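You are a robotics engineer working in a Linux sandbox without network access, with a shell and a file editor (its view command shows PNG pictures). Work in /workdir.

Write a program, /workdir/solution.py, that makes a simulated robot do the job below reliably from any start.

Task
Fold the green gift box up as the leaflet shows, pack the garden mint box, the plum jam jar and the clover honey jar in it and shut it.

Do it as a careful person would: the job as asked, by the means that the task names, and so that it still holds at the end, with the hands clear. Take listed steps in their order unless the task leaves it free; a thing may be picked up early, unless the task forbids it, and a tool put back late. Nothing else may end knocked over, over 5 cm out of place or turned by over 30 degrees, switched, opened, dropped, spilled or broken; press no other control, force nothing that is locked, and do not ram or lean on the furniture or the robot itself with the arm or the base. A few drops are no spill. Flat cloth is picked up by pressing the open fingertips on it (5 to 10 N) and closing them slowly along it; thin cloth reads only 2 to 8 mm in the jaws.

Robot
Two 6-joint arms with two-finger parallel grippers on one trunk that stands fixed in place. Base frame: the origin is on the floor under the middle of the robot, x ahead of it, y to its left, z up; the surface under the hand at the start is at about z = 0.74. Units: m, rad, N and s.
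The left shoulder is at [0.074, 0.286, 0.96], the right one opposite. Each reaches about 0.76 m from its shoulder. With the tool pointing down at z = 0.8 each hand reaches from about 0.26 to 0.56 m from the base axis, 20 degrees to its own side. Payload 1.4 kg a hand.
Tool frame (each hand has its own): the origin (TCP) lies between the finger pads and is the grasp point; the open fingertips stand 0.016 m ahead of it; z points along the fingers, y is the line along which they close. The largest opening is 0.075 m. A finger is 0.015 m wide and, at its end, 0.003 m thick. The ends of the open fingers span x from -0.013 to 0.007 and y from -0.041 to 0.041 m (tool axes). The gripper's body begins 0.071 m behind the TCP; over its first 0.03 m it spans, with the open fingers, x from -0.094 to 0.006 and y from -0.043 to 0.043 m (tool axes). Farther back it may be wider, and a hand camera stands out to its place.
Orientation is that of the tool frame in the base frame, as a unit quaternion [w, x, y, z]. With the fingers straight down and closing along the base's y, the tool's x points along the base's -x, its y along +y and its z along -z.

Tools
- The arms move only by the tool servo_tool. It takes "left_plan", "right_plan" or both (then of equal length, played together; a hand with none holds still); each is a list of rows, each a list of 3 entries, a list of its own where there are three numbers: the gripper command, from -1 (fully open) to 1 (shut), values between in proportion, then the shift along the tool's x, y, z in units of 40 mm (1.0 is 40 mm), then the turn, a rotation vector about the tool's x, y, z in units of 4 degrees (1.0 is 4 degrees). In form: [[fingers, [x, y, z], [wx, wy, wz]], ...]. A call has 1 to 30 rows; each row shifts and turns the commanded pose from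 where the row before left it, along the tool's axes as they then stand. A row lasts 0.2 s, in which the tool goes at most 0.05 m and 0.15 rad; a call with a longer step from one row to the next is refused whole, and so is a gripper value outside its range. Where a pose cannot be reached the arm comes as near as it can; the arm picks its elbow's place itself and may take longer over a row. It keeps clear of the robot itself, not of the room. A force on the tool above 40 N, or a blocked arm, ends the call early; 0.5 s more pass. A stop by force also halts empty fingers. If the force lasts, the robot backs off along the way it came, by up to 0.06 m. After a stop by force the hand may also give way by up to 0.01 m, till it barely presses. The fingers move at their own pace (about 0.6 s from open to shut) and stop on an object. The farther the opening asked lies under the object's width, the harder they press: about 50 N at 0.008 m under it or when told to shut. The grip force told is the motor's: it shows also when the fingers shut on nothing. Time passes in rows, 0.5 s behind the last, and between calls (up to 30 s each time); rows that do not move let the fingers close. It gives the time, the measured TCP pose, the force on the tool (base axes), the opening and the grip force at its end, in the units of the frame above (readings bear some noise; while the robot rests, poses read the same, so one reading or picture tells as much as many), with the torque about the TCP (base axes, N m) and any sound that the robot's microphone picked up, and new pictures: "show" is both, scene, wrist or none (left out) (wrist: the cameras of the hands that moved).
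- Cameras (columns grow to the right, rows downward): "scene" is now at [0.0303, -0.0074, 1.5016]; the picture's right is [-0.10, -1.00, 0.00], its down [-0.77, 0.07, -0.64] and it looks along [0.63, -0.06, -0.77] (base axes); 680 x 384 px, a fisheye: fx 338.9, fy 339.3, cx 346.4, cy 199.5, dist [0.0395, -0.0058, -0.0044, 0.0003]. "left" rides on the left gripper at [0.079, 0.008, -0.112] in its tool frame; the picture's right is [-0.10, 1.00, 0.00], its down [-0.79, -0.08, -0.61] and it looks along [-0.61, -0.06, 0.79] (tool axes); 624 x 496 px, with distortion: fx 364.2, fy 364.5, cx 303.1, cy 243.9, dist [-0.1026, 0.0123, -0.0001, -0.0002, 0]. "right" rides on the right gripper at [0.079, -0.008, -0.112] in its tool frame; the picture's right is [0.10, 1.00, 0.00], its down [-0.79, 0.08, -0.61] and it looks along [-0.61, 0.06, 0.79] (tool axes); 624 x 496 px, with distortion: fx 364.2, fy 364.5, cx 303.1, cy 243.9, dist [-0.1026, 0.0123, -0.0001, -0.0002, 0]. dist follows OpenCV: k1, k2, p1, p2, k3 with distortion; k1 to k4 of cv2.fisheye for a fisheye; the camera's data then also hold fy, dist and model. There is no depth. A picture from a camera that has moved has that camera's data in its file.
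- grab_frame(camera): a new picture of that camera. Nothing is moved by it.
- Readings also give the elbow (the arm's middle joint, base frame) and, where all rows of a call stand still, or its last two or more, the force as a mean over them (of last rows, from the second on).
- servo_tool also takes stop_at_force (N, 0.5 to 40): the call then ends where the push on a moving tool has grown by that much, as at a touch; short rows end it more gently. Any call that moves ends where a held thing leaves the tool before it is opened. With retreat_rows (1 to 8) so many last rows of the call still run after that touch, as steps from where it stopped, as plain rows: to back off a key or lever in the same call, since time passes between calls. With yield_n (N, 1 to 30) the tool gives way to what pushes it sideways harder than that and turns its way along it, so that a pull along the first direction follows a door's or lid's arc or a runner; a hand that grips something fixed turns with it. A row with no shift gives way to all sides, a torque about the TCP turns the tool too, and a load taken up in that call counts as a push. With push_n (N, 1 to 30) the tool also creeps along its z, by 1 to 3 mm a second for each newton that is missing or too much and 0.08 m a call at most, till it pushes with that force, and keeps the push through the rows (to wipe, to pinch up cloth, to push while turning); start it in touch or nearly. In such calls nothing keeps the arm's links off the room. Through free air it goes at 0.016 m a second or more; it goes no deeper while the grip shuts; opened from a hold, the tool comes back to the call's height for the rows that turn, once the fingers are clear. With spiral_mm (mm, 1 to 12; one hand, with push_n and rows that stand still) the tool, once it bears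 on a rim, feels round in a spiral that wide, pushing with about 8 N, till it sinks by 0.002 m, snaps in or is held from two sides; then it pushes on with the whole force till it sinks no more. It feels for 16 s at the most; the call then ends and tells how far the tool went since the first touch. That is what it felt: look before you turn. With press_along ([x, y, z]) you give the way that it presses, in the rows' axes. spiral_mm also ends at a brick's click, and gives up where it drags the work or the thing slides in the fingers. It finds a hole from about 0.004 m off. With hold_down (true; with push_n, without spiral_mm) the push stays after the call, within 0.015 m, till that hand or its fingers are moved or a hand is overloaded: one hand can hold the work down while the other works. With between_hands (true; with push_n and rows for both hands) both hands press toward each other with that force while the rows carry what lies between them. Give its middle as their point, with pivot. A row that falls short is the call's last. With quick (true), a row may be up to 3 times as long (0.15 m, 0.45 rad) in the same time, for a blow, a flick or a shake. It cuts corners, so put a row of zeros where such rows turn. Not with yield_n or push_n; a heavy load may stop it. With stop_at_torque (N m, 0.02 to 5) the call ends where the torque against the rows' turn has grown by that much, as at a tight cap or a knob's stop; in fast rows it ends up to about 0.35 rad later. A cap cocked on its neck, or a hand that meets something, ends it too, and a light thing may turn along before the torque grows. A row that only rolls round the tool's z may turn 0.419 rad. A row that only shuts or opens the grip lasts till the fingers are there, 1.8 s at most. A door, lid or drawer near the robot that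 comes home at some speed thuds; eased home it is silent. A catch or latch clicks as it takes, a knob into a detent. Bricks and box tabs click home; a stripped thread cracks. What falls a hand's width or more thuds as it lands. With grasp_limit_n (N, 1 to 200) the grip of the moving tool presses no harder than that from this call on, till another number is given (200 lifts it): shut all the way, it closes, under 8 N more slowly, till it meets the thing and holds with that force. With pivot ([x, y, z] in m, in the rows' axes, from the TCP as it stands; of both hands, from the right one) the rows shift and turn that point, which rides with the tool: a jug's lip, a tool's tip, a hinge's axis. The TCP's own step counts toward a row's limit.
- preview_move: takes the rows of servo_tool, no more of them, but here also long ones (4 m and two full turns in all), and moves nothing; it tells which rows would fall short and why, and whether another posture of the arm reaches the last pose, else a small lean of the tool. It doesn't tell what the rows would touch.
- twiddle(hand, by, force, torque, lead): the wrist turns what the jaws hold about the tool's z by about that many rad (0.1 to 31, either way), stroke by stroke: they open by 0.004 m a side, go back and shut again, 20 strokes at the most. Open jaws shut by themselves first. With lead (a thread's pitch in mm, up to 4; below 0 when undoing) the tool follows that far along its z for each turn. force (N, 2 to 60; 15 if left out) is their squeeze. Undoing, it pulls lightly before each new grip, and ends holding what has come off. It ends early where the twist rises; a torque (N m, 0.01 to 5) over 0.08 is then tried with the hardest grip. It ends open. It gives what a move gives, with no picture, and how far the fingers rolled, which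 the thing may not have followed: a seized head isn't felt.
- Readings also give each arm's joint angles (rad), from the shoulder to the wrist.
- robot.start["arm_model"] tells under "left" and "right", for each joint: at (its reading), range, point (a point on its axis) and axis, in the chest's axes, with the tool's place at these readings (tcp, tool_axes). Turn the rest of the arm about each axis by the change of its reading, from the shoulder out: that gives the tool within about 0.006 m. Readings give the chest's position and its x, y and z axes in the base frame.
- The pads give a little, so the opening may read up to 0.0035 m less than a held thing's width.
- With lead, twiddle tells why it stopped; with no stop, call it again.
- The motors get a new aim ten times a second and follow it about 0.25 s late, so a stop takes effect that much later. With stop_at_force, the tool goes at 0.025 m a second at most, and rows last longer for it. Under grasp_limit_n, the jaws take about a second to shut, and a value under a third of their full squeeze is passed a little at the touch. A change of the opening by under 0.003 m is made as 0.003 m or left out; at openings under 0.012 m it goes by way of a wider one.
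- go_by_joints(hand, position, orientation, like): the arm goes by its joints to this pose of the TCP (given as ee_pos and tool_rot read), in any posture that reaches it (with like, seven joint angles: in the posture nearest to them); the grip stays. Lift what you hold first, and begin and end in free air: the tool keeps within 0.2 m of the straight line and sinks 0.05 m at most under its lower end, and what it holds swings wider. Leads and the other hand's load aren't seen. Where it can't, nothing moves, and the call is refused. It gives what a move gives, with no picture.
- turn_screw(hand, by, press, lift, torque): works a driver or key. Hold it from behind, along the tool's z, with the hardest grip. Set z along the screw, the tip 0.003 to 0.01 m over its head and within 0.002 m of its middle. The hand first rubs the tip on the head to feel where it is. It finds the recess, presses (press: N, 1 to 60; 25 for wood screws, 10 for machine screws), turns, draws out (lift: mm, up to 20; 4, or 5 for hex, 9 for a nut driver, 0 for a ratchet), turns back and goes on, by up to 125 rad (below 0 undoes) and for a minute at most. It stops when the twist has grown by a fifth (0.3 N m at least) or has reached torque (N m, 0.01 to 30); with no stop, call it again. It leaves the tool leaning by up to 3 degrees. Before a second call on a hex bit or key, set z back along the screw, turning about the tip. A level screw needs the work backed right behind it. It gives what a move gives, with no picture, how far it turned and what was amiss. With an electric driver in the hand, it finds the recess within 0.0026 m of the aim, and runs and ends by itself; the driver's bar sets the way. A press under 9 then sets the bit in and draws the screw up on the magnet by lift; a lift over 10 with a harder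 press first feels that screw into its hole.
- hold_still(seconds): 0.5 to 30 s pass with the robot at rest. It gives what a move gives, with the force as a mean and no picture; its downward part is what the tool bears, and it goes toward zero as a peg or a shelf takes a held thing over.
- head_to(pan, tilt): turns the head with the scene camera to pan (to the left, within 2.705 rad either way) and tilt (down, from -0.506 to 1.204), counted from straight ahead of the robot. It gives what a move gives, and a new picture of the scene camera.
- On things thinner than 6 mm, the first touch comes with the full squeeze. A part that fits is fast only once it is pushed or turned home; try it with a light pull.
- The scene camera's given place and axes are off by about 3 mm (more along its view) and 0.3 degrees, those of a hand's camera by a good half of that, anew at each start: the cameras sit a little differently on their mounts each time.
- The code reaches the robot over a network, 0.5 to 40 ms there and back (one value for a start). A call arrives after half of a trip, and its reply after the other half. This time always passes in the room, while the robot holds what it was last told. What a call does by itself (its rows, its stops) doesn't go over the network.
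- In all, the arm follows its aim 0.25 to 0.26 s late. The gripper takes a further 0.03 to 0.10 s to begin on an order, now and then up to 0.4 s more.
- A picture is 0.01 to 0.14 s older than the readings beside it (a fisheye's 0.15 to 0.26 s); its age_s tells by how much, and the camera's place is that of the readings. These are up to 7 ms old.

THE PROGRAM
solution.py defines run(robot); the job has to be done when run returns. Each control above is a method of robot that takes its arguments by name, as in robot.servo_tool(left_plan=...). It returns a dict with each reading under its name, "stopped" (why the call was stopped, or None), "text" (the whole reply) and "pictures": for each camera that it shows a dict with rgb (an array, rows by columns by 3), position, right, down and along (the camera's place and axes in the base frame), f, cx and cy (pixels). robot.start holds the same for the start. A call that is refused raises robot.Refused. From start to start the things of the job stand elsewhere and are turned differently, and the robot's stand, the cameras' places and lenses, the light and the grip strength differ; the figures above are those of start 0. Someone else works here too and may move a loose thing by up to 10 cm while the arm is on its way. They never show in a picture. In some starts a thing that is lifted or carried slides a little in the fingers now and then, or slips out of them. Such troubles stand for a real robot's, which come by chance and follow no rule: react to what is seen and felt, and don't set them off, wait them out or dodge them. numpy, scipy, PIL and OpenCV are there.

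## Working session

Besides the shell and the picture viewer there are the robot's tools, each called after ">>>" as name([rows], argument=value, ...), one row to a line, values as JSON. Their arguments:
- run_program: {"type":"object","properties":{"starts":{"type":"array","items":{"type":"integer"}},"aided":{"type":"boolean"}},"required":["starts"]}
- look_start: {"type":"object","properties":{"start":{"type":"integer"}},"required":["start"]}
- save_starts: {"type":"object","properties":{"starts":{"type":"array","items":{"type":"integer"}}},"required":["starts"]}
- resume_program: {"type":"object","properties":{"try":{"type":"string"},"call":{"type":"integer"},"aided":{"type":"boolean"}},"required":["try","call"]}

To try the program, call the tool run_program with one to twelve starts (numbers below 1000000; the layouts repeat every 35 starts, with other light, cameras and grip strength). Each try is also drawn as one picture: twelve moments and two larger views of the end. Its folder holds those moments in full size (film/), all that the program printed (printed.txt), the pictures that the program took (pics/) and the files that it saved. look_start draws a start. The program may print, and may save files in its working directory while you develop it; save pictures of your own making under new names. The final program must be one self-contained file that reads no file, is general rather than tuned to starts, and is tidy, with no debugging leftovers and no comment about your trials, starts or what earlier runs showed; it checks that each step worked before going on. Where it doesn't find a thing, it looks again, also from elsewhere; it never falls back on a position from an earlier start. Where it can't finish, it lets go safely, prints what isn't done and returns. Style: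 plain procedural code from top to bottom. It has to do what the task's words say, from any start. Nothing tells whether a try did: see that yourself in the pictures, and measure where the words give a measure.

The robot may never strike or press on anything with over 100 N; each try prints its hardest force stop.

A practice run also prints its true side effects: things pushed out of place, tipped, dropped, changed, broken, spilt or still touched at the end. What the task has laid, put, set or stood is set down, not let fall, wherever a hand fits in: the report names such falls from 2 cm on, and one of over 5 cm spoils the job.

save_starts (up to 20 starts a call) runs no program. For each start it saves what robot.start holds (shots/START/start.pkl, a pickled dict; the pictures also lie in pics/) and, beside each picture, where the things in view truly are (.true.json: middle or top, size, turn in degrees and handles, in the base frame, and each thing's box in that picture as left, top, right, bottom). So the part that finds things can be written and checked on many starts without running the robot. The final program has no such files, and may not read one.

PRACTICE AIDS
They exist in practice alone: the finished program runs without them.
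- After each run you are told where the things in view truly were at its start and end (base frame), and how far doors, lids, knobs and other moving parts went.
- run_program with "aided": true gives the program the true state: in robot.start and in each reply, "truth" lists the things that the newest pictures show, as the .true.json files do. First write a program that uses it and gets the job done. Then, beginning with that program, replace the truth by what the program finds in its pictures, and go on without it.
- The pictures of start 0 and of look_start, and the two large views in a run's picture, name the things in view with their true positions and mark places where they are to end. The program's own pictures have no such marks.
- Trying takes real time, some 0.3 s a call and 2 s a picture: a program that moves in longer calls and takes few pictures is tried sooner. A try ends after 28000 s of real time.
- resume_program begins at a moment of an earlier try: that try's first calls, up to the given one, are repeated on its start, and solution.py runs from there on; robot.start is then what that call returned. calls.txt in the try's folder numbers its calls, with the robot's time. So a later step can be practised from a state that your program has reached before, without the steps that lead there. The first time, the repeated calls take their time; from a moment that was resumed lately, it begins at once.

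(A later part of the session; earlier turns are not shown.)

View /workdir/dev/t.jpg

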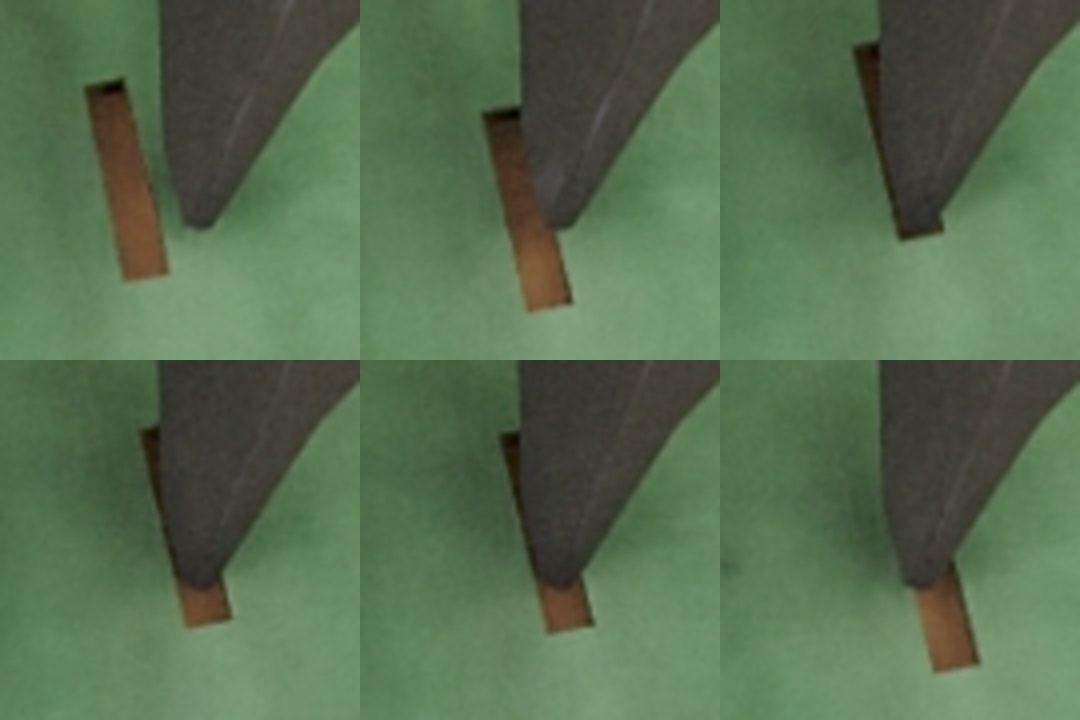

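```bash
cd /workdir/dev && ls -la && cat arm.py
```

```text
total 226760
drwxr-xr-x 3 agent agent      4096 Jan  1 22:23 .
drwxr-xr-x 8 agent agent      4096 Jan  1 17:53 ..
-rw-r--r-- 1 agent agent     10147 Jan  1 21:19 arm.py
-rw-r--r-- 1 agent agent      4040 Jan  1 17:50 ba.py
-rw-r--r-- 1 agent agent      4818 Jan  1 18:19 base.py
-rw-r--r-- 1 agent agent      4578 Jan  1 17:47 blank0.py
-rw-r--r-- 1 agent agent      1359 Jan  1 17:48 blank1.py
-rw-r--r-- 1 agent agent 113598490 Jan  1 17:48 cal.pkl
-rw-r--r-- 1 agent agent 115102539 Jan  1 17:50 cal2.pkl
-rw-r--r-- 1 agent agent       963 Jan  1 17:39 cam.py
-rw-r--r-- 1 agent agent      2739 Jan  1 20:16 chk.py
-rw-r--r-- 1 agent agent      3449 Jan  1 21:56 dbg.py
-rw-r--r-- 1 agent agent      1382 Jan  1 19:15 e12.py
-rw-r--r-- 1 agent agent      1175 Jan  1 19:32 e13.py
-rw-r--r-- 1 agent agent      1326 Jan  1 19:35 e14.py
-rw-r--r-- 1 agent agent      1283 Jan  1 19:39 e15.py
-rw-r--r-- 1 agent agent       770 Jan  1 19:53 e16.py
-rw-r--r-- 1 agent agent       237 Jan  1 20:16 e17.py
-rw-r--r-- 1 agent agent       899 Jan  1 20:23 e18.py
-rw-r--r-- 1 agent agent       563 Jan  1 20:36 e19.py
-rw-r--r-- 1 agent agent       744 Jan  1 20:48 e20.py
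-rw-r--r-- 1 agent agent      1691 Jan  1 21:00 e21.py
-rw-r--r-- 1 agent agent       898 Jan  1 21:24 e22.py
-rw-r--r-- 1 agent agent       922 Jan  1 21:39 e23.py
-rw-r--r-- 1 agent agent      1086 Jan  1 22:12 e24.py
-rw-r--r-- 1 agent agent      1024 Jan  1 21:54 e25.py
-rw-r--r-- 1 agent agent       485 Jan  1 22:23 e26.py
-rw-r--r-- 1 agent agent      9223 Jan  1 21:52 fold.py
-rw-r--r-- 1 agent agent      1873 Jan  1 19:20 g1.py
-rw-r--r-- 1 agent agent       916 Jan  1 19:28 g2.py
-rw-r--r-- 1 agent agent       808 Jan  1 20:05 g3.py
-rw-r--r-- 1 agent agent       982 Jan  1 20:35 g4.py
-rw-r--r-- 1 agent agent       787 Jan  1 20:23 g5.py
-rw-r--r-- 1 agent agent       389 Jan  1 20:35 g6.py
-rw-r--r-- 1 agent agent      1197 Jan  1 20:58 g7.py
-rw-r--r-- 1 agent agent      3948 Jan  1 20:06 geo.py
-rw-r--r-- 1 agent agent      1285 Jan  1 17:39 kin.py
-rw-r--r-- 1 agent agent      1875 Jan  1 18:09 lay.py
-rw-r--r-- 1 agent agent       317 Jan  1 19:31 lg.py
-rw-r--r-- 1 agent agent     12834 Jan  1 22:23 log.pkl
-rw-r--r-- 1 agent agent         5 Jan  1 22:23 marks.pkl
-rwxr-xr-x 1 agent agent       722 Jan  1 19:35 mk
-rw-r--r-- 1 agent agent      7229 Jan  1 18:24 motion.py
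drwxr-xr-x 2 agent agent      4096 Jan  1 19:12 old
-rw-r--r-- 1 agent agent   1372778 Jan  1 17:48 ortho.png
-rw-r--r-- 1 agent agent       577 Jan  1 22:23 out.txt
-rwxr-xr-x 1 agent agent       197 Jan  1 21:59 pr
-rw-r--r-- 1 agent agent     39968 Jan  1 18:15 pvx.pkl
-rw-r--r-- 1 agent agent      1213 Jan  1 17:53 sh.py
-rw-r--r-- 1 agent agent     95269 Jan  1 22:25 t.jpg
-rw-r--r-- 1 agent agent    133835 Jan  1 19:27 t.png
-rw-r--r-- 1 agent agent   1600289 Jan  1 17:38 t2.png
-rw-r--r-- 1 agent agent      2018 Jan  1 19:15 vis.py
import re
import numpy as np
import cv2
from scipy.spatial.transform import Rotation

# ---------------------------------------------------------------- geometry

def turn(axis, degrees):
    return Rotation.from_rotvec(np.radians(degrees) * np.array(axis, float)).as_matrix()
def from_vector(v):
    return cv2.Rodrigues(np.asarray(v, float))[0]
def to_vector(R):
    return Rotation.from_matrix(R).as_rotvec()
def rx(a):
    return np.array([[1, 0, 0], [0, np.cos(a), -np.sin(a)], [0, np.sin(a), np.cos(a)]])
def ry(a):
    return np.array([[np.cos(a), 0, np.sin(a)], [0, 1, 0], [-np.sin(a), 0, np.cos(a)]])
def rz(a):
    return np.array([[np.cos(a), -np.sin(a), 0], [np.sin(a), np.cos(a), 0], [0, 0, 1]])
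def cos(degrees):
    return np.cos(np.radians(degrees))
def sin(degrees):
    return np.sin(np.radians(degrees))
def vec(*v):
    return np.array(v, float)

# ---------------------------------------------------------------- arms
SIDE = {'left': 1, 'right': -1}
Q_LOW = vec(-2.58, -1.535, 0.035, -1.535, -1.535, -2.059)
Q_HIGH = vec(2.58, 2.059, 3.054, 1.535, 1.535, 2.059)
STIFFNESS = vec(80, 80, 80, 20, 10, 10)
FLANGE = vec(0.044, 0, 0.1663)
TIP = vec(0, 0, 0.016)
S = {}

def shoulder(h):
    return vec(0.06, 0.3 * SIDE[h], 0.96)
def frames(h, q):
    R = rz(q[0])
    points, axes = [shoulder(h)], [R[:, 2]]
    p = points[0] + R @ [0.02, 0, 0]
    for j, link in ((1, [0, 0, 0.264]), (2, [-0.06, 0, 0.245]), (3, [0, 0, 0.074])):
        points.append(p); axes.append(R[:, 1])
        R = R @ ry(q[j]); p = p + R @ link
    points += [p, p]
    axes.append(R[:, 0]); R = R @ rx(q[4]); axes.append(R[:, 2])
    return np.array(points), np.array(axes), R @ rz(q[5])
def fk(h, q):
    points, _, R = frames(h, q)
    return points[5] + R @ FLANGE, R
def ik(h, p, R):
    w = p - R @ FLANGE - shoulder(h)
    q1 = np.arctan2(w[1], w[0])
    M = rz(-q1) @ R
    phi = np.arctan2(M[0, 2], M[2, 2]) % (2 * np.pi)
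    r, z = np.hypot(w[0], w[1]) - 0.02 - 0.074 * np.sin(phi), w[2] - 0.074 * np.cos(phi)
    a, b = 0.264, np.hypot(0.06, 0.245)
    c = (r * r + z * z - a * a - b * b) / (2 * a * b)
    e = np.arccos(np.clip(c, -1, 1))
    q2 = np.arctan2(r, z) - np.arctan2(b * np.sin(e), a + b * np.cos(e))
    q3 = e + np.arctan2(0.06, 0.245)
    q = vec(q1, q2, q3, phi - q2 - q3, np.arcsin(np.clip(-M[1, 2], -1, 1)), np.arctan2(M[1, 0], M[1, 1]))
    return q, min(np.min(q - Q_LOW), np.min(Q_HIGH - q), (1 - c) * 3)
def gravity(h, q):
    P, A, R = frames(h, q)
    centres = np.array([(P[1] + P[2]) / 2, (P[2] + P[3]) / 2, (P[3] + P[5]) / 2, P[5], P[5] + R @ [0.005, 0, 0.09]])
    weights = vec(1.47, 0.98, 0.47, 0.4, 0.55) * 9.81
    torque = np.zeros(6)
    for j in range(1, 6):
        d = weights[j - 1:] @ (centres[j - 1:] - P[j])
        torque[j] = d[0] * A[j, 1] - d[1] * A[j, 0]
    return torque
def joint_error(h, q, cal):
    g = gravity(h, q)
    return cal['offset'] + cal['sag'] * g + cal['play'] * np.tanh(g / 0.1)
def true_pose(h, q, cal=None):
    cal = cal or S[h]['cal']
    p, R = fk(h, q + joint_error(h, q, cal))
    Q = from_vector(cal['mount'][3:])
    return Q @ (p - shoulder(h)) + shoulder(h) + cal['mount'][:3], Q @ R
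def reading_for(h, p, R):
    cal = S[h]['cal']
    Q = from_vector(cal['mount'][3:])
    q, margin = ik(h, Q.T @ (p - shoulder(h) - cal['mount'][:3]) + shoulder(h), Q.T @ R)
    q = q - joint_error(h, q, cal)
    return q, min(margin + 0.03, np.min(q - Q_LOW), np.min(Q_HIGH - q))
def friction(h, q):
    g = gravity(h, q)[1]
    return vec(0.55, 0.6 + 0.18 * abs(g), 1.39, 0.43, 0.19, 0.16) / STIFFNESS, vec(0, -0.04 * g, -0.19, 0, 0, 0) / STIFFNESS
def read(reply):
    for h in SIDE:
        a, s = reply[h + '_joint angles'], -SIDE[h]
        S[h]['q'] = vec(s * a[0], a[1], a[3], a[4], s * (a[5] - np.pi / 2), s * a[6])
        S[h]['force'] = vec(*reply.get(h + '_mean force', reply[h + '_wrist_force']))
        S[h]['width'] = reply[h + '_width'] * 1000
        S[h]['grip'] = reply[h + '_gripper_force']
    S['reply'] = reply
    return reply

# ---------------------------------------------------------------- poses in the box's frame (mm)
def world(p):
    return S['box'][0] + S['box'][1] @ np.asarray(p, float) / 1000
def local(p):
    return (np.asarray(p) - S['box'][0]) @ S['box'][1] * 1000
def hand(camera, toward=0, lean=0):
    """fingers down, the camera toward one azimuth, then leaned over toward another"""
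    return turn([-sin(toward), cos(toward), 0], lean) @ rz(np.radians(camera)) @ np.diag([1.0, -1, -1])
def pose(p, R, width=None, force=(0, 0, 0)):
    Q = S['box'][1]
    return world(p), Q @ R, width, Q @ vec(*force)
def tip(h):
    p, R = true_pose(h, S[h]['q'])
    return p + R @ TIP, R
def target(h, p, R):
    q, margin = reading_for(h, p - R @ TIP, R)
    if margin < 0:
        print('UNREACHABLE', h, local(p).round(), q.round(2))
    return q

def send(plans, **options):
    """plays the rows (joint command and opening) of one hand or both"""
    n = max(len(rows) for rows in plans.values())
    plans = {h: rows + rows[-1:] * (n - len(rows)) for h, rows in plans.items()}
    last = {h: (S[h]['command'], S[h]['opening']) for h in SIDE}
    call = {}
    for h, rows in plans.items():
        p, R = fk(h, S[h]['command'])
        call[h + '_plan'] = []
        for q, width in rows[:30]:
            p2, R2 = fk(h, q)
            call[h + '_plan'].append([float(np.clip(1 - width / 37.5, -1, 1)), (R.T @ (p2 - p) / 0.04).tolist(), (to_vector(R.T @ R2) / np.radians(4)).tolist()])
            p, R = p2, R2
            S[h]['command'], S[h]['opening'] = q, width
    reply = read(S['robot'].servo_tool(**call, **options))
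    if reply['stopped'] or 'out of reach' in reply['text']:
        for h in SIDE:
            S[h]['command'] = S[h]['q']
        if 'left the tool' not in str(reply['stopped']):
            raise RuntimeError(str(reply['stopped']) + ' '.join(l for l in reply['text'].split('\n') if 'reach' in l))
        print('LEFT THE TOOL', reply['stopped'][:30])
        done = min(n - 1, int(re.search(r'row (\d+)', reply['stopped']).group(1)))
        rest = {h: plans[h][done:] if h in plans else [last[h]] for h in SIDE}
        send({h: steps(h, S[h]['q'], *rest[h][0]) + rest[h][1:] for h in SIDE})
    elif n > 30:
        send({h: rows[30:] for h, rows in plans.items()}, **options)
def steps(h, q0, q1, width):
    """rows that take the command from q0 to q1, none longer than a row may be"""
    n = 1
    while True:
        qs = [q0 + (q1 - q0) * i / n for i in range(n + 1)]
        ps = [fk(h, q) for q in qs]
        over = max(max(np.linalg.norm(a[0] - b[0]) / 0.047, np.linalg.norm(to_vector(a[1].T @ b[1])) / 0.143) for a, b in zip(ps, ps[1:]))
        if over <= 1:
            return [(q, width) for q in qs[1:]]
        n = int(np.ceil(n * over))
def command_for(h, point, force):
    """the joint command that holds the present target against friction and gives this push"""
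    arm = S[h]
    P, A, R = frames(h, arm['target'])
    point = point + R @ arm.get('contact', np.zeros(3))
    dead, bias = friction(h, arm['target'])
    lead = arm['way'] * dead + bias + arm['trim'] + np.cross(A, point - P) @ force / STIFFNESS
    return np.clip(arm['target'] + lead, Q_LOW, Q_HIGH)
def plan(h, keys, speed):
    arm = S[h]
    p0, R0, w0, F0 = arm['aim']
    command, at, rows = arm['command'], arm['q'].copy(), []
    for p, R, w, F in keys:
        w = w0 if w is None else w
        v = to_vector(R0.T @ R)
        n = int(np.ceil(max(1, np.linalg.norm(p - p0) * 5000 / speed, np.linalg.norm(v) / min(0.11, speed / 800), np.linalg.norm(F - F0) / 5)))
        for t in np.arange(1, n + 1) / n:
            point, force = p0 + (p - p0) * t, F0 + (F - F0) * t
            q = target(h, point, R0 @ from_vector(v * t))
            if force.any():
                arm['way'], at = np.tanh((q - arm['target']) / 0.004), q
                arm['trim'] = arm['trim'] * 0.8
            else:
                moves = np.abs(q - at) > 0.002
                way = np.where(moves, np.sign(q - at), arm['way'])
                arm['trim'] = np.where(way == arm['way'], arm['trim'] * 0.9, 0)
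                arm['way'], at = way, np.where(moves, q, at)
            arm['target'] = q
            new = command_for(h, point, force)
            rows += steps(h, command, new, w if w == 0 else w0 + (w - w0) * t)
            command = new
        p0, R0, w0, F0 = p, R, w, F
    arm['aim'] = p0, R0, w0, F0
    return rows
def move(h, keys, speed=120, rest=1, **options):
    rows = plan(h, keys, speed)
    send({h: rows + rows[-1:] * rest}, **options)
def move_both(left, right, speed=120, rest=1, **options):
    plans = {'left': plan('left', left, speed), 'right': plan('right', right, speed)}
    n = max(len(rows) for rows in plans.values()) + rest
    send({h: rows + rows[-1:] * (n - len(rows)) for h, rows in plans.items()}, **options)
def travel(h, key):
    arm = S[h]
    p, R, w, F = key
    w = arm['opening'] if w is None else w
    q = target(h, p, R)
    arm.update(aim=(p, R, w, F), target=q, way=np.sign(q - arm['q']), trim=np.zeros(6))
    rows = steps(h, arm['command'], command_for(h, p, F), w)
    send({h: rows + rows[-1:]})
def settle(h, within=1.5, tries=3):
    arm = S[h]
    for _ in range(tries):
        if np.linalg.norm(tip(h)[0] - arm['aim'][0]) * 1000 < within:
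            return
        error = arm['target'] - arm['q']
        way = np.where(np.abs(error) > 0.0015, np.sign(error), arm['way'])
        arm['trim'] = np.clip(np.where(way * arm['way'] > 0, arm['trim'] + error, 0), -0.06, 0.06)
        arm['way'] = way
        rows = steps(h, arm['command'], command_for(h, arm['aim'][0], arm['aim'][3]), arm['opening'])
        send({h: rows + rows[-1:]})
def wait(seconds):
    read(S['robot'].hold_still(seconds=seconds))
def begin(robot):
    S.update(robot=robot, left={}, right={})
    read(robot.start)
    for h in SIDE:
        S[h].update(command=S[h]['q'], target=S[h]['q'], opening=75, way=np.zeros(6), trim=np.zeros(6),
                    cal=dict(offset=np.zeros(6), sag=np.zeros(6), play=np.zeros(6), mount=np.zeros(6)))
        S[h]['aim'] = (*tip(h), 75, np.zeros(3))
```

```bash
cd /workdir/dev && cat vis.py fold.py dbg.py mk pr
```

```text
# ---------------------------------------------------------------- the box (mm: x right, y toward the lid)
CARD = 3.0
def mirrored(half):
    return half + [(-x, y) for x, y in half[::-1]]
# name: parent, a point of the crease, azimuth in which the panel lies from it, outline in the flat blank
PANELS = {'base': (None, (0, 0), 0, mirrored([(98.3, -59), (98.3, 59)])),
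          'front': ('base', (0, -59), -90, mirrored([(10, -121.6), (94.9, -121.6), (94.9, -59)])),
          'back': ('base', (0, 59), 90, mirrored([(94.9, 59), (94.9, 122)])),
          'lid': ('back', (0, 122), 90, mirrored([(87.1, 122), (87.1, 236.4)])),
          'tuck': ('lid', (0, 236.4), 90, mirrored([(82.5, 236.4), (81.6, 277), (75.3, 287), (64, 292.7)]))}
for side, s in SIDE.items():
    EAR = [(94.9, 63), (146, 64), (149.4, 68), (149.4, 103.7), (125, 117.3), (94.9, 120.7)]
    for name, parent, crease, outline in (
            ('front ear', 'front', 94.9, [(x, -y) for x, y in EAR]),
            ('back ear', 'back', 94.9, EAR),
            ('outer', 'base', 98.3, [(98.3, -61.5), (161.3, -61.5), (161.3, 61.5), (98.3, 61.5)]),
            ('top', side + ' outer', 161.3, [(161.3, -56.4), (168.2, -56.4), (168.2, 56.4), (161.3, 56.4)]),
            ('inner', side + ' top', 168.2, [(168.2, -56.4), (228.5, -53), (228.5, 53), (168.2, 56.4)]),
            ('wing', 'lid', 87.1, [(87.1, 123.4), (105.7, 131), (118.3, 141.5), (131.7, 158.5), (140.5, 174), (140.4, 210.5), (87.1, 230)])):
        PANELS[side + ' ' + name] = (parent, (-s * crease, 0), 90 + 90 * s, [(-s * x, y) for x, y in outline])

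def folded(angles):
    """for each panel the turn and shift that take it from the flat blank to its place"""
    placed = {'base': (np.eye(3), np.zeros(3))}
    for name, (parent, crease, out, _) in PANELS.items():
        if parent:
            R, t = placed[parent]
            F, c = turn([sin(out), -cos(out), 0], angles.get(name, 0)), vec(*crease, CARD / 2)
            placed[name] = R @ F, t + R @ (c - F @ c)
    return placed

# ---------------------------------------------------------------- folding
def pinch(h, crease, out, length, R, tilt, inside=7):
    o = vec(cos(out), sin(out), 0)
    start = min(75, length + inside + 7)
    def key(d, angle, z=3, gap=start, width=start, press=0):
        T = turn([-o[1], o[0], 0], -angle)
        return pose(vec(*crease, z) - o * d + T @ (o * gap / 2 + [0, 0, 7 * max(0, -R[2, 0])]), T @ R, width, (0, 0, -press))
    travel(h, key(inside, -3, 70))
    move(h, [key(inside, -3, 14)])
    settle(h); where(h,'hover')
    move(h, [key(inside, -3, press=18)], speed=30); where(h,'press')
    d = start / 2 - (local(tip(h)[0]) - vec(*crease, 0)) @ o
    move(h, [key(d, -3, gap=length + d, width=0, press=18)], rest=5, grasp_limit_n=14); where(h,'squeeze')
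    gap = S[h]['width'] + 2
    move(h, [key(d, a, gap=gap - 2 * sin(a), width=0, press=18) for a in np.linspace(2, tilt, 10)], speed=60, rest=2, grasp_limit_n=8); where(h,'tilt')
    move(h, [key(d, a, gap=gap, width=0, press=18) for a in np.linspace(tilt, tilt * 0.5, 4)], speed=80, rest=0)
    move(h, [key(d, tilt * 0.5, gap=75, width=75, press=8)], rest=2, grasp_limit_n=200)
    move(h, [key(d, tilt * 0.4, 25, 75, 75), key(d, 0, 90, 75, 75)])
def hold(h, p, R, press=25):
    travel(h, pose(vec(*p, 90) - R[:, 2] * [40, 40, 0], R, 0))
    move(h, [pose((*p, 16), R)])
    settle(h, 2.5)
    move(h, [pose((*p, 4), R, 0, (0, 0, -press))], speed=30); where(h,'hold')
def let_go(h, height=90):
    p, R, w, F = S[h]['aim']
    move(h, [(p, R, w, F * 0), (p + [0, 0, 0.02], R, w, F * 0), (p + [0, 0, height / 1000] - R[:, 2] * [0.05, 0.05, 0], R, w, F * 0)])
def finger(p, R, width, which, force=(0, 0, 0)):
    """the pose that puts the straight edge of one fingertip (the one on the side 'which') at p"""
    return pose(vec(*p) - R @ [7, np.sign(R[:, 1] @ which) * width / 2, 0], R, width, force)
def behind(wall, x, angle, r):
    """a point on the outer face of the front (-1) or back (+1) wall"""
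    return vec(x, wall * (59 + r * cos(angle) + 1.5 * sin(angle)), 1.5 + r * sin(angle) - 1.5 * cos(angle))
def spring(wall, angle, r):
    """the push that the crease of that wall takes"""
    return vec(0, -wall * sin(angle), cos(angle)) * (100 + 1.6 * angle) / r
def under_lid(angle, r, toward, lean, roll=0, width=75, x=-68, push=1):
    R = hand(toward + 90, toward, lean) @ turn([0, 0, 1], roll)
    return finger(behind(1, x, angle, r), R, width, [0, 0, -1], spring(1, angle, r) * push)
def raise_lid():
    travel('left', under_lid(30, 130, 205, 65, x=-175, push=0))
    move('left', [under_lid(4, 117, 205, 65, x=-160, push=0)])
    settle('left'); where('left','hover')
    move('left', [under_lid(4, 117, 205, 65, x=-110, push=0), under_lid(5, 117, 203, 66, push=0.5)], speed=60, rest=0)
    move('left', [under_lid(*k) for k in ((15, 110, 200, 74), (30, 82, 195, 76, 8), (50, 76, 192, 78, 20), (75, 76, 190, 78, 35), (98, 76, 186, 78, 45))], speed=70); truth()
    wait(2)
    move('left', [under_lid(60, 76, 192, 78, 20, push=0), under_lid(28, 80, 196, 74, 5, push=0), under_lid(28, 80, 203, 70, 5, x=-160, push=0)])
def overfold_back(top):
    move('left', [under_lid(26, 84, 195, 65, width=0, x=-160, push=0)], rest=2)
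    move('left', [under_lid(26, 84, 190, 66, width=0, push=0)] + [under_lid(*k, width=0) for k in
         ((50, 76, 180, 70), (80, 74, 175, 65), (110, 74, 170, 58), (125, 72, 170, 55), (top, 72, 170, 50))], speed=80)
    settle('left', 2, 3); where('left'); truth(('scene','right'))
    wait(10)
    move('left', [under_lid(*k, width=0, push=0) for k in ((115, 74, 170, 56), (90, 74, 175, 62), (65, 74, 180, 68))] + [under_lid(65, 74, 190, 60, width=0, x=-170, push=0)])
def on_front(angle, r, width, lean, force=(0, 0, 0), shift=(0, 0, 0)):
    return finger(behind(-1, 14, angle, r) + shift, turn([1, 0, 0], lean) @ hand(180, 180, 43), width, [0, -1, 0], force)
def brace(h, force):
    p, R, w, F = S[h]['aim']
    move(h, [(p, R, w, S['box'][1] @ vec(*force))], rest=0)
def overfold_front(top):
    travel('left', pose((-170, -60, 130), hand(200, 200, 30), 75))
    travel('left', on_front(21, 62.6, 75, 4, shift=(0, -7, 60)))
    move('left', [on_front(21, 62.6, 75, 4, shift=(0, -7, -17))]); settle('left')
    brace('right', (0, -3, -30))
    move('left', [on_front(21, 62.6, 75, 4, (0, 4, 0), (0, 0, -17))], speed=40)
    move('left', [on_front(a, 62.6, 75, lean, (0, 3.5, 1.5), (0, 0, -d)) for a, lean, d in ((35, 6, 17), (50, 9, 16), (65, 13, 14))], speed=50)
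    move('left', [on_front(85, 62.6, 60, 17, (0, 4, 1), (0, 0, -10))], speed=50); where('left','80')
    move('left', [on_front(a, 54, 45, lean, spring(-1, a, 54)) for a, lean in ((100, 22), (120, 26), (135, 28), (top, 28))], speed=70)
    settle('left', 2, 3); where('left'); truth(('scene','right'))
    wait(10)
    brace('right', (0, 0, -25))
    move('left', [on_front(a, 50, 50, lean) for a, lean in ((120, 26), (95, 20), (70, 12))] + [on_front(70, 50, 50, 10, shift=(0, 0, 50))])
def own(h, R):
    """an orientation meant for the right side of the box, as the hand h needs it on its own side"""
    return R if h == 'right' else np.diag([-1, 1, 1]) @ R @ np.diag([1, -1, 1])
def across(h, v):
    return vec(*v) * [-SIDE[h], 1, 1]
def on_wall(h, angle, r, width, press=0):
    return pose(across(h, behind(-1, 58, angle, r) + [0, 1.5, 0]), own(h, turn([1, 0, 0], 90 - angle) @ hand(0, 0, 32)), width, (0, 0, -press))
def grip_front(h, angle=85):
    travel(h, on_wall(h, angle, 110, 40))
    move(h, [on_wall(h, angle, 38, 36)])
    settle(h)
    move(h, [on_wall(h, angle, 38, 0)], rest=5, grasp_limit_n=25)
    move(h, [on_wall(h, angle, 38, 0, 14)]); where(h, 'grip')
def on_lid(h, angle, width, out=0, press=0):
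    return pose(across(h, behind(1, 79 + out, angle, 128) - [0, 1.5, 0]), own(h, turn([1, 0, 0], angle - 90) @ hand(0, 0, 60)), width, (0, 0, -press))
def grip_lid(h, angle):
    travel(h, on_lid(h, angle, 75, 110))
    move(h, [on_lid(h, angle, 75)])
    settle(h)
    move(h, [on_lid(h, angle, 0)], rest=6, grasp_limit_n=25); where(h, 'lid')
def release_lid(h):
    p, R, w, F = S[h]['aim']
    move(h, [(p, R, 60, F * 0)], rest=3, grasp_limit_n=200)
    move(h, [(p + S['box'][1] @ across(h, (0.1, 0, 0)), R, 60, F * 0)])
def release(h, height=80):
    p, R, w, F = S[h]['aim']
    move(h, [(p, R, w, F * 0)], rest=0)
    move(h, [(p, R, 30, F * 0)], rest=2, grasp_limit_n=200)
    move(h, [(p + [0, 0, height / 1000], R, 30, F * 0)])
def on_ear(h, wall, angle, r=42, push=1, gap=0, lift=0):
    along, normal = vec(cos(angle), -wall * sin(angle), 0), vec(sin(angle), wall * cos(angle), 0)
    p = vec(94.9, 0, 24 + lift) + along * r + normal * (6 + gap)
    p = turn([wall, 0, 0], -5 if wall < 0 else -14) @ p + [0, wall * 59, 1.5]
    if wall < 0:
        R = hand(-12, -8, 40)
    else:
        R = hand(np.interp(angle, [20, 115], [-104, -112]), np.interp(angle, [20, 70, 115], [5, -18, -26]), np.interp(angle, [20, 70], [45, 52]))
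    force = -normal * 100 / r
    return pose(across(h, p), own(h, R), 0, across(h, force * push))
def fold_ear(h, wall, top):
    if wall < 0:
        travel(h, on_ear(h, wall, 0, 45, 0, 28, 60))
        move(h, [on_ear(h, wall, 0, 42, 0, 24)], rest=0)
    else:
        travel(h, on_ear(h, wall, 0, 80, 0, -20, 25))
        move(h, [on_ear(h, wall, 0, 72, 0, 16), on_ear(h, wall, 0, 42, 0, 16)]); settle(h, 2.5)
    move(h, [on_ear(h, wall, a) for a in np.linspace(0, top, 10)], speed=70)
    settle(h, 2.5, 2); where(h); truth(('scene', h))
    wait(4)
    move(h, [on_ear(h, wall, a, push=0) for a in (105, 85, 65)] + [on_ear(h, wall, 55, 50, 0, 25, 25)])
def on_inner(h, outer, inner, r=45):
    """a point on the outside of a side's inner wall, and the direction into it"""
    top = max(0, min(inner / 2, inner - 22))
    R, t = folded({'right outer': outer, 'right top': top, 'right inner': inner - top})['right inner']
    return R @ [168.2 + r, 20, 0] + t, R[:, 2]
def side_key(h, p, lean, width, force=(0, 0, 0), pitch=30):
    R = turn([0, 1, 0], lean) @ hand(-90, -90, pitch)
    return finger(across(h, p), own(h, R), width, across(h, [-1, 0, 0]), across(h, force))
def roll_side(h, lid=True):
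    other = 'left' if h == 'right' else 'right'
    edge = on_inner(h, 0, 22, 60.3)[0]
    travel(h, side_key(h, edge + [14, 0, 70], 32, 0))
    move(h, [side_key(h, edge + [14, 0, -17], 32, 0)]); settle(h); where(h, 'down')
    keys = [side_key(h, on_inner(h, o, i, 60.3)[0] + [2, 0, -18], 32, 0, (-4, 0, 0)) for o, i in ((0, 22), (1, 40), (4, 55), (14, 66))]
    move(h, keys, speed=50); where(h, 'ride'); truth(('scene', h))
    for group in (((30, 70, 32, 20, 38), (50, 72, 32, 72, 46)), ((72, 76, 30, 72, 48), (90, 86, 24, 60, 48)), ((90, 110, 14, 54, 48), (90, 130, 6, 42, 49), (90, 150, 0, 30, 50))):
        keys = []
        for outer, inner, lean, width, pitch in group:
            p, n = on_inner(h, outer, inner, 43)
            keys.append(side_key(h, p - 3 * n, lean, width, 3.3 * n if outer < 90 else (-1, 0, -3.3), pitch))
        move(h, keys, speed=50, grasp_limit_n=15); where(h, 'roll'); truth(('scene', h))
        if inner == 86 and lid:
            move(other, [on_lid(other, 92, 0, press=4)], speed=60); settle(other); where(other); truth()

# ======== development only
import pickle, sys, traceback, re
np.set_printoptions(suppress=True,linewidth=200)
class Log:
    def __init__(s, robot):
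        s.r = robot; s.start = robot.start; s.Refused = robot.Refused; s.log = []; s.n = 0
        s.keep('start', {}, robot.start)
    def keep(s, name, kw, r):
        d = {k: v for k, v in r.items() if k != 'pictures'}
        d['pictures'] = {c: {k: (v if k != 'rgb' else cv2.imencode('.jpg', v[:, :, ::-1], [1, 97])[1]) for k, v in p.items()} for c, p in (r.get('pictures') or {}).items()}
        s.log.append((s.n, name, kw, d))
    def __getattr__(s, name):
        def f(**kw):
            s.n += 1
            r = getattr(s.r, name)(**kw)
            s.keep(name, kw, r)
            for l in r.get('text','').split('\n'):
                if 'lick' in l or 'ound' in l or 'thud' in l: print('SOUND #%d'%s.n,l[:200])
            return r
        return f
def where(h,t=''):
    p,R=tip(h); Q=S['box'][1]
    print(t,h[0],local(p).round(1),'aim',local(S[h]['aim'][0]).round(),'F',(S[h]['force']@Q).round(),'w',round(S[h]['width'],1),S[h]['grip'])
DEC=1
SHORT={'front wall':'F','back wall':'B','lid':'lid','tuck flap':'tuck'}
def truth(cams=('scene',),t='',set_box=False):
    th={}
    for c in cams:
        r=S['robot'].grab_frame(camera=c)
        for x in r.get('truth',[]): th[x['name'].replace('green gift box','').strip()]=x
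    a={SHORT.get(k,''.join(w[0] for w in k.split())):round(v['now'],DEC) for k,v in th.items() if 'now' in v}
    b=th.get('')
    print('  T',t,'#%d'%S['robot'].n,b and (b['centre'],b['yaw'],b['tilt']),' '.join('%s=%g'%kv for kv in sorted(a.items())))
    if set_box and b: S['box']=(np.array([*b['centre'][:2],0.74]),rz(np.radians(b['yaw'])))
    return a
def expect(**a):
    A=S.setdefault('expect',{})
    for k,v in a.items():
        k=k.replace('_',' ')
        for n in ([k] if k in PANELS else [n for n in PANELS if n.endswith(k)]): A[n]=v
def cal5(x=0.372,y=0.161,yaw=-84):
    D=np.radians
    def mk(off,comp,gs,base):
        r=D(base[3:]); return dict(offset=D(off),sag=D(comp),play=D(gs),mount=np.r_[np.array(base[:3])/1000+np.cross(r,[0,0,.06]),r])
    S['left']['cal']=mk([0.14,-0.54,0.25,-0.84,1.15,1.69],[0,.07,-.1,.34,-.14,.17],[0,-.01,0,.13,.11,.42],[-4.4,.8,-1.5,.36,-.63,.01])
    S['right']['cal']=mk([.6,.43,-.33,2.91,2.8,.2],[0,.03,.08,.4,.88,.08],[0,0,0,.05,.04,.19],[10.3,1.8,-.58,.52,-.36,.02])
    S['box']=(np.array([x,y,0.74]),rz(np.radians(yaw)))
def jump(h,key):
    p,R,w,F=key; q=target(h,p,R); p2,R2=fk(h,q); k=Rotation.from_matrix(R2).as_quat()
    read(S['robot'].go_by_joints(hand=h,position=p2.tolist(),orientation=[k[3],k[0],k[1],k[2]]))
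    w=(75 if S[h]['width']>30 else 0) if w is None else w
    S[h].update(command=q,target=q,aim=(p,R,w,F),opening=w)
def mark(name):
    """keep the state for a resume after this call"""
    S.setdefault('marks',{})[name]=pickle.dumps({k:v for k,v in S.items() if k not in('robot','reply','marks')})
    print('MARK',name,S['robot'].n)
def run(robot):
    robot=Log(robot)
    begin(robot)
    if 'RESUME' in globals():
        S.update(pickle.loads(RESUME))
    old=sys.stdout; sys.stdout=open('out.txt','w')
    try: main(robot)
    except Exception: traceback.print_exc(file=sys.stdout); traceback.print_exc(file=old)
    finally:
        pickle.dump(robot.log,open('log.pkl','wb')); pickle.dump(S.get('marks',{}),open('marks.pkl','wb')); sys.stdout.close(); sys.stdout=old
#!/usr/bin/env python3
# mk exp.py [RUN MARK]
import sys,os,glob,pickle,re
os.chdir('/workdir/dev')
src=''.join(open(f).read() for f in ['arm.py','vis.py','fold.py','dbg.py',sys.argv[1]] if os.path.exists(f))
if len(sys.argv)>2:
    run=sorted(glob.glob('/workdir/runs/'+sys.argv[2]+'*'))[-1]
    n=int(re.findall(r'MARK %s (\d+)'%sys.argv[3],open(run+'/out.txt').read())[-1])
    n+=int(open(run+'/calls.txt').read().strip().split('\n')[-1].split()[0])-pickle.load(open(run+'/log.pkl','rb'))[-1][0]
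    src+='\nRESUME=%r\n'%(pickle.load(open(run+'/marks.pkl','rb'))[sys.argv[3]])
    print('resume',os.path.basename(run),n)
open('/workdir/solution.py','w').write(src); compile(src,'s','exec')
os.system('python3 chk.py')
#!/bin/sh
for d in $(ls -d /workdir/runs/$1*); do echo "== $d"; grep -v '^\.\.\.\.' $d/out.txt | sed -E 's/ [A-Za-z]+=-?0(\.[0-9])?\b//g; s/  */ /g; s/\[ /[/g; s/ \]/]/g' | cut -c1-${W:-220}; done
```

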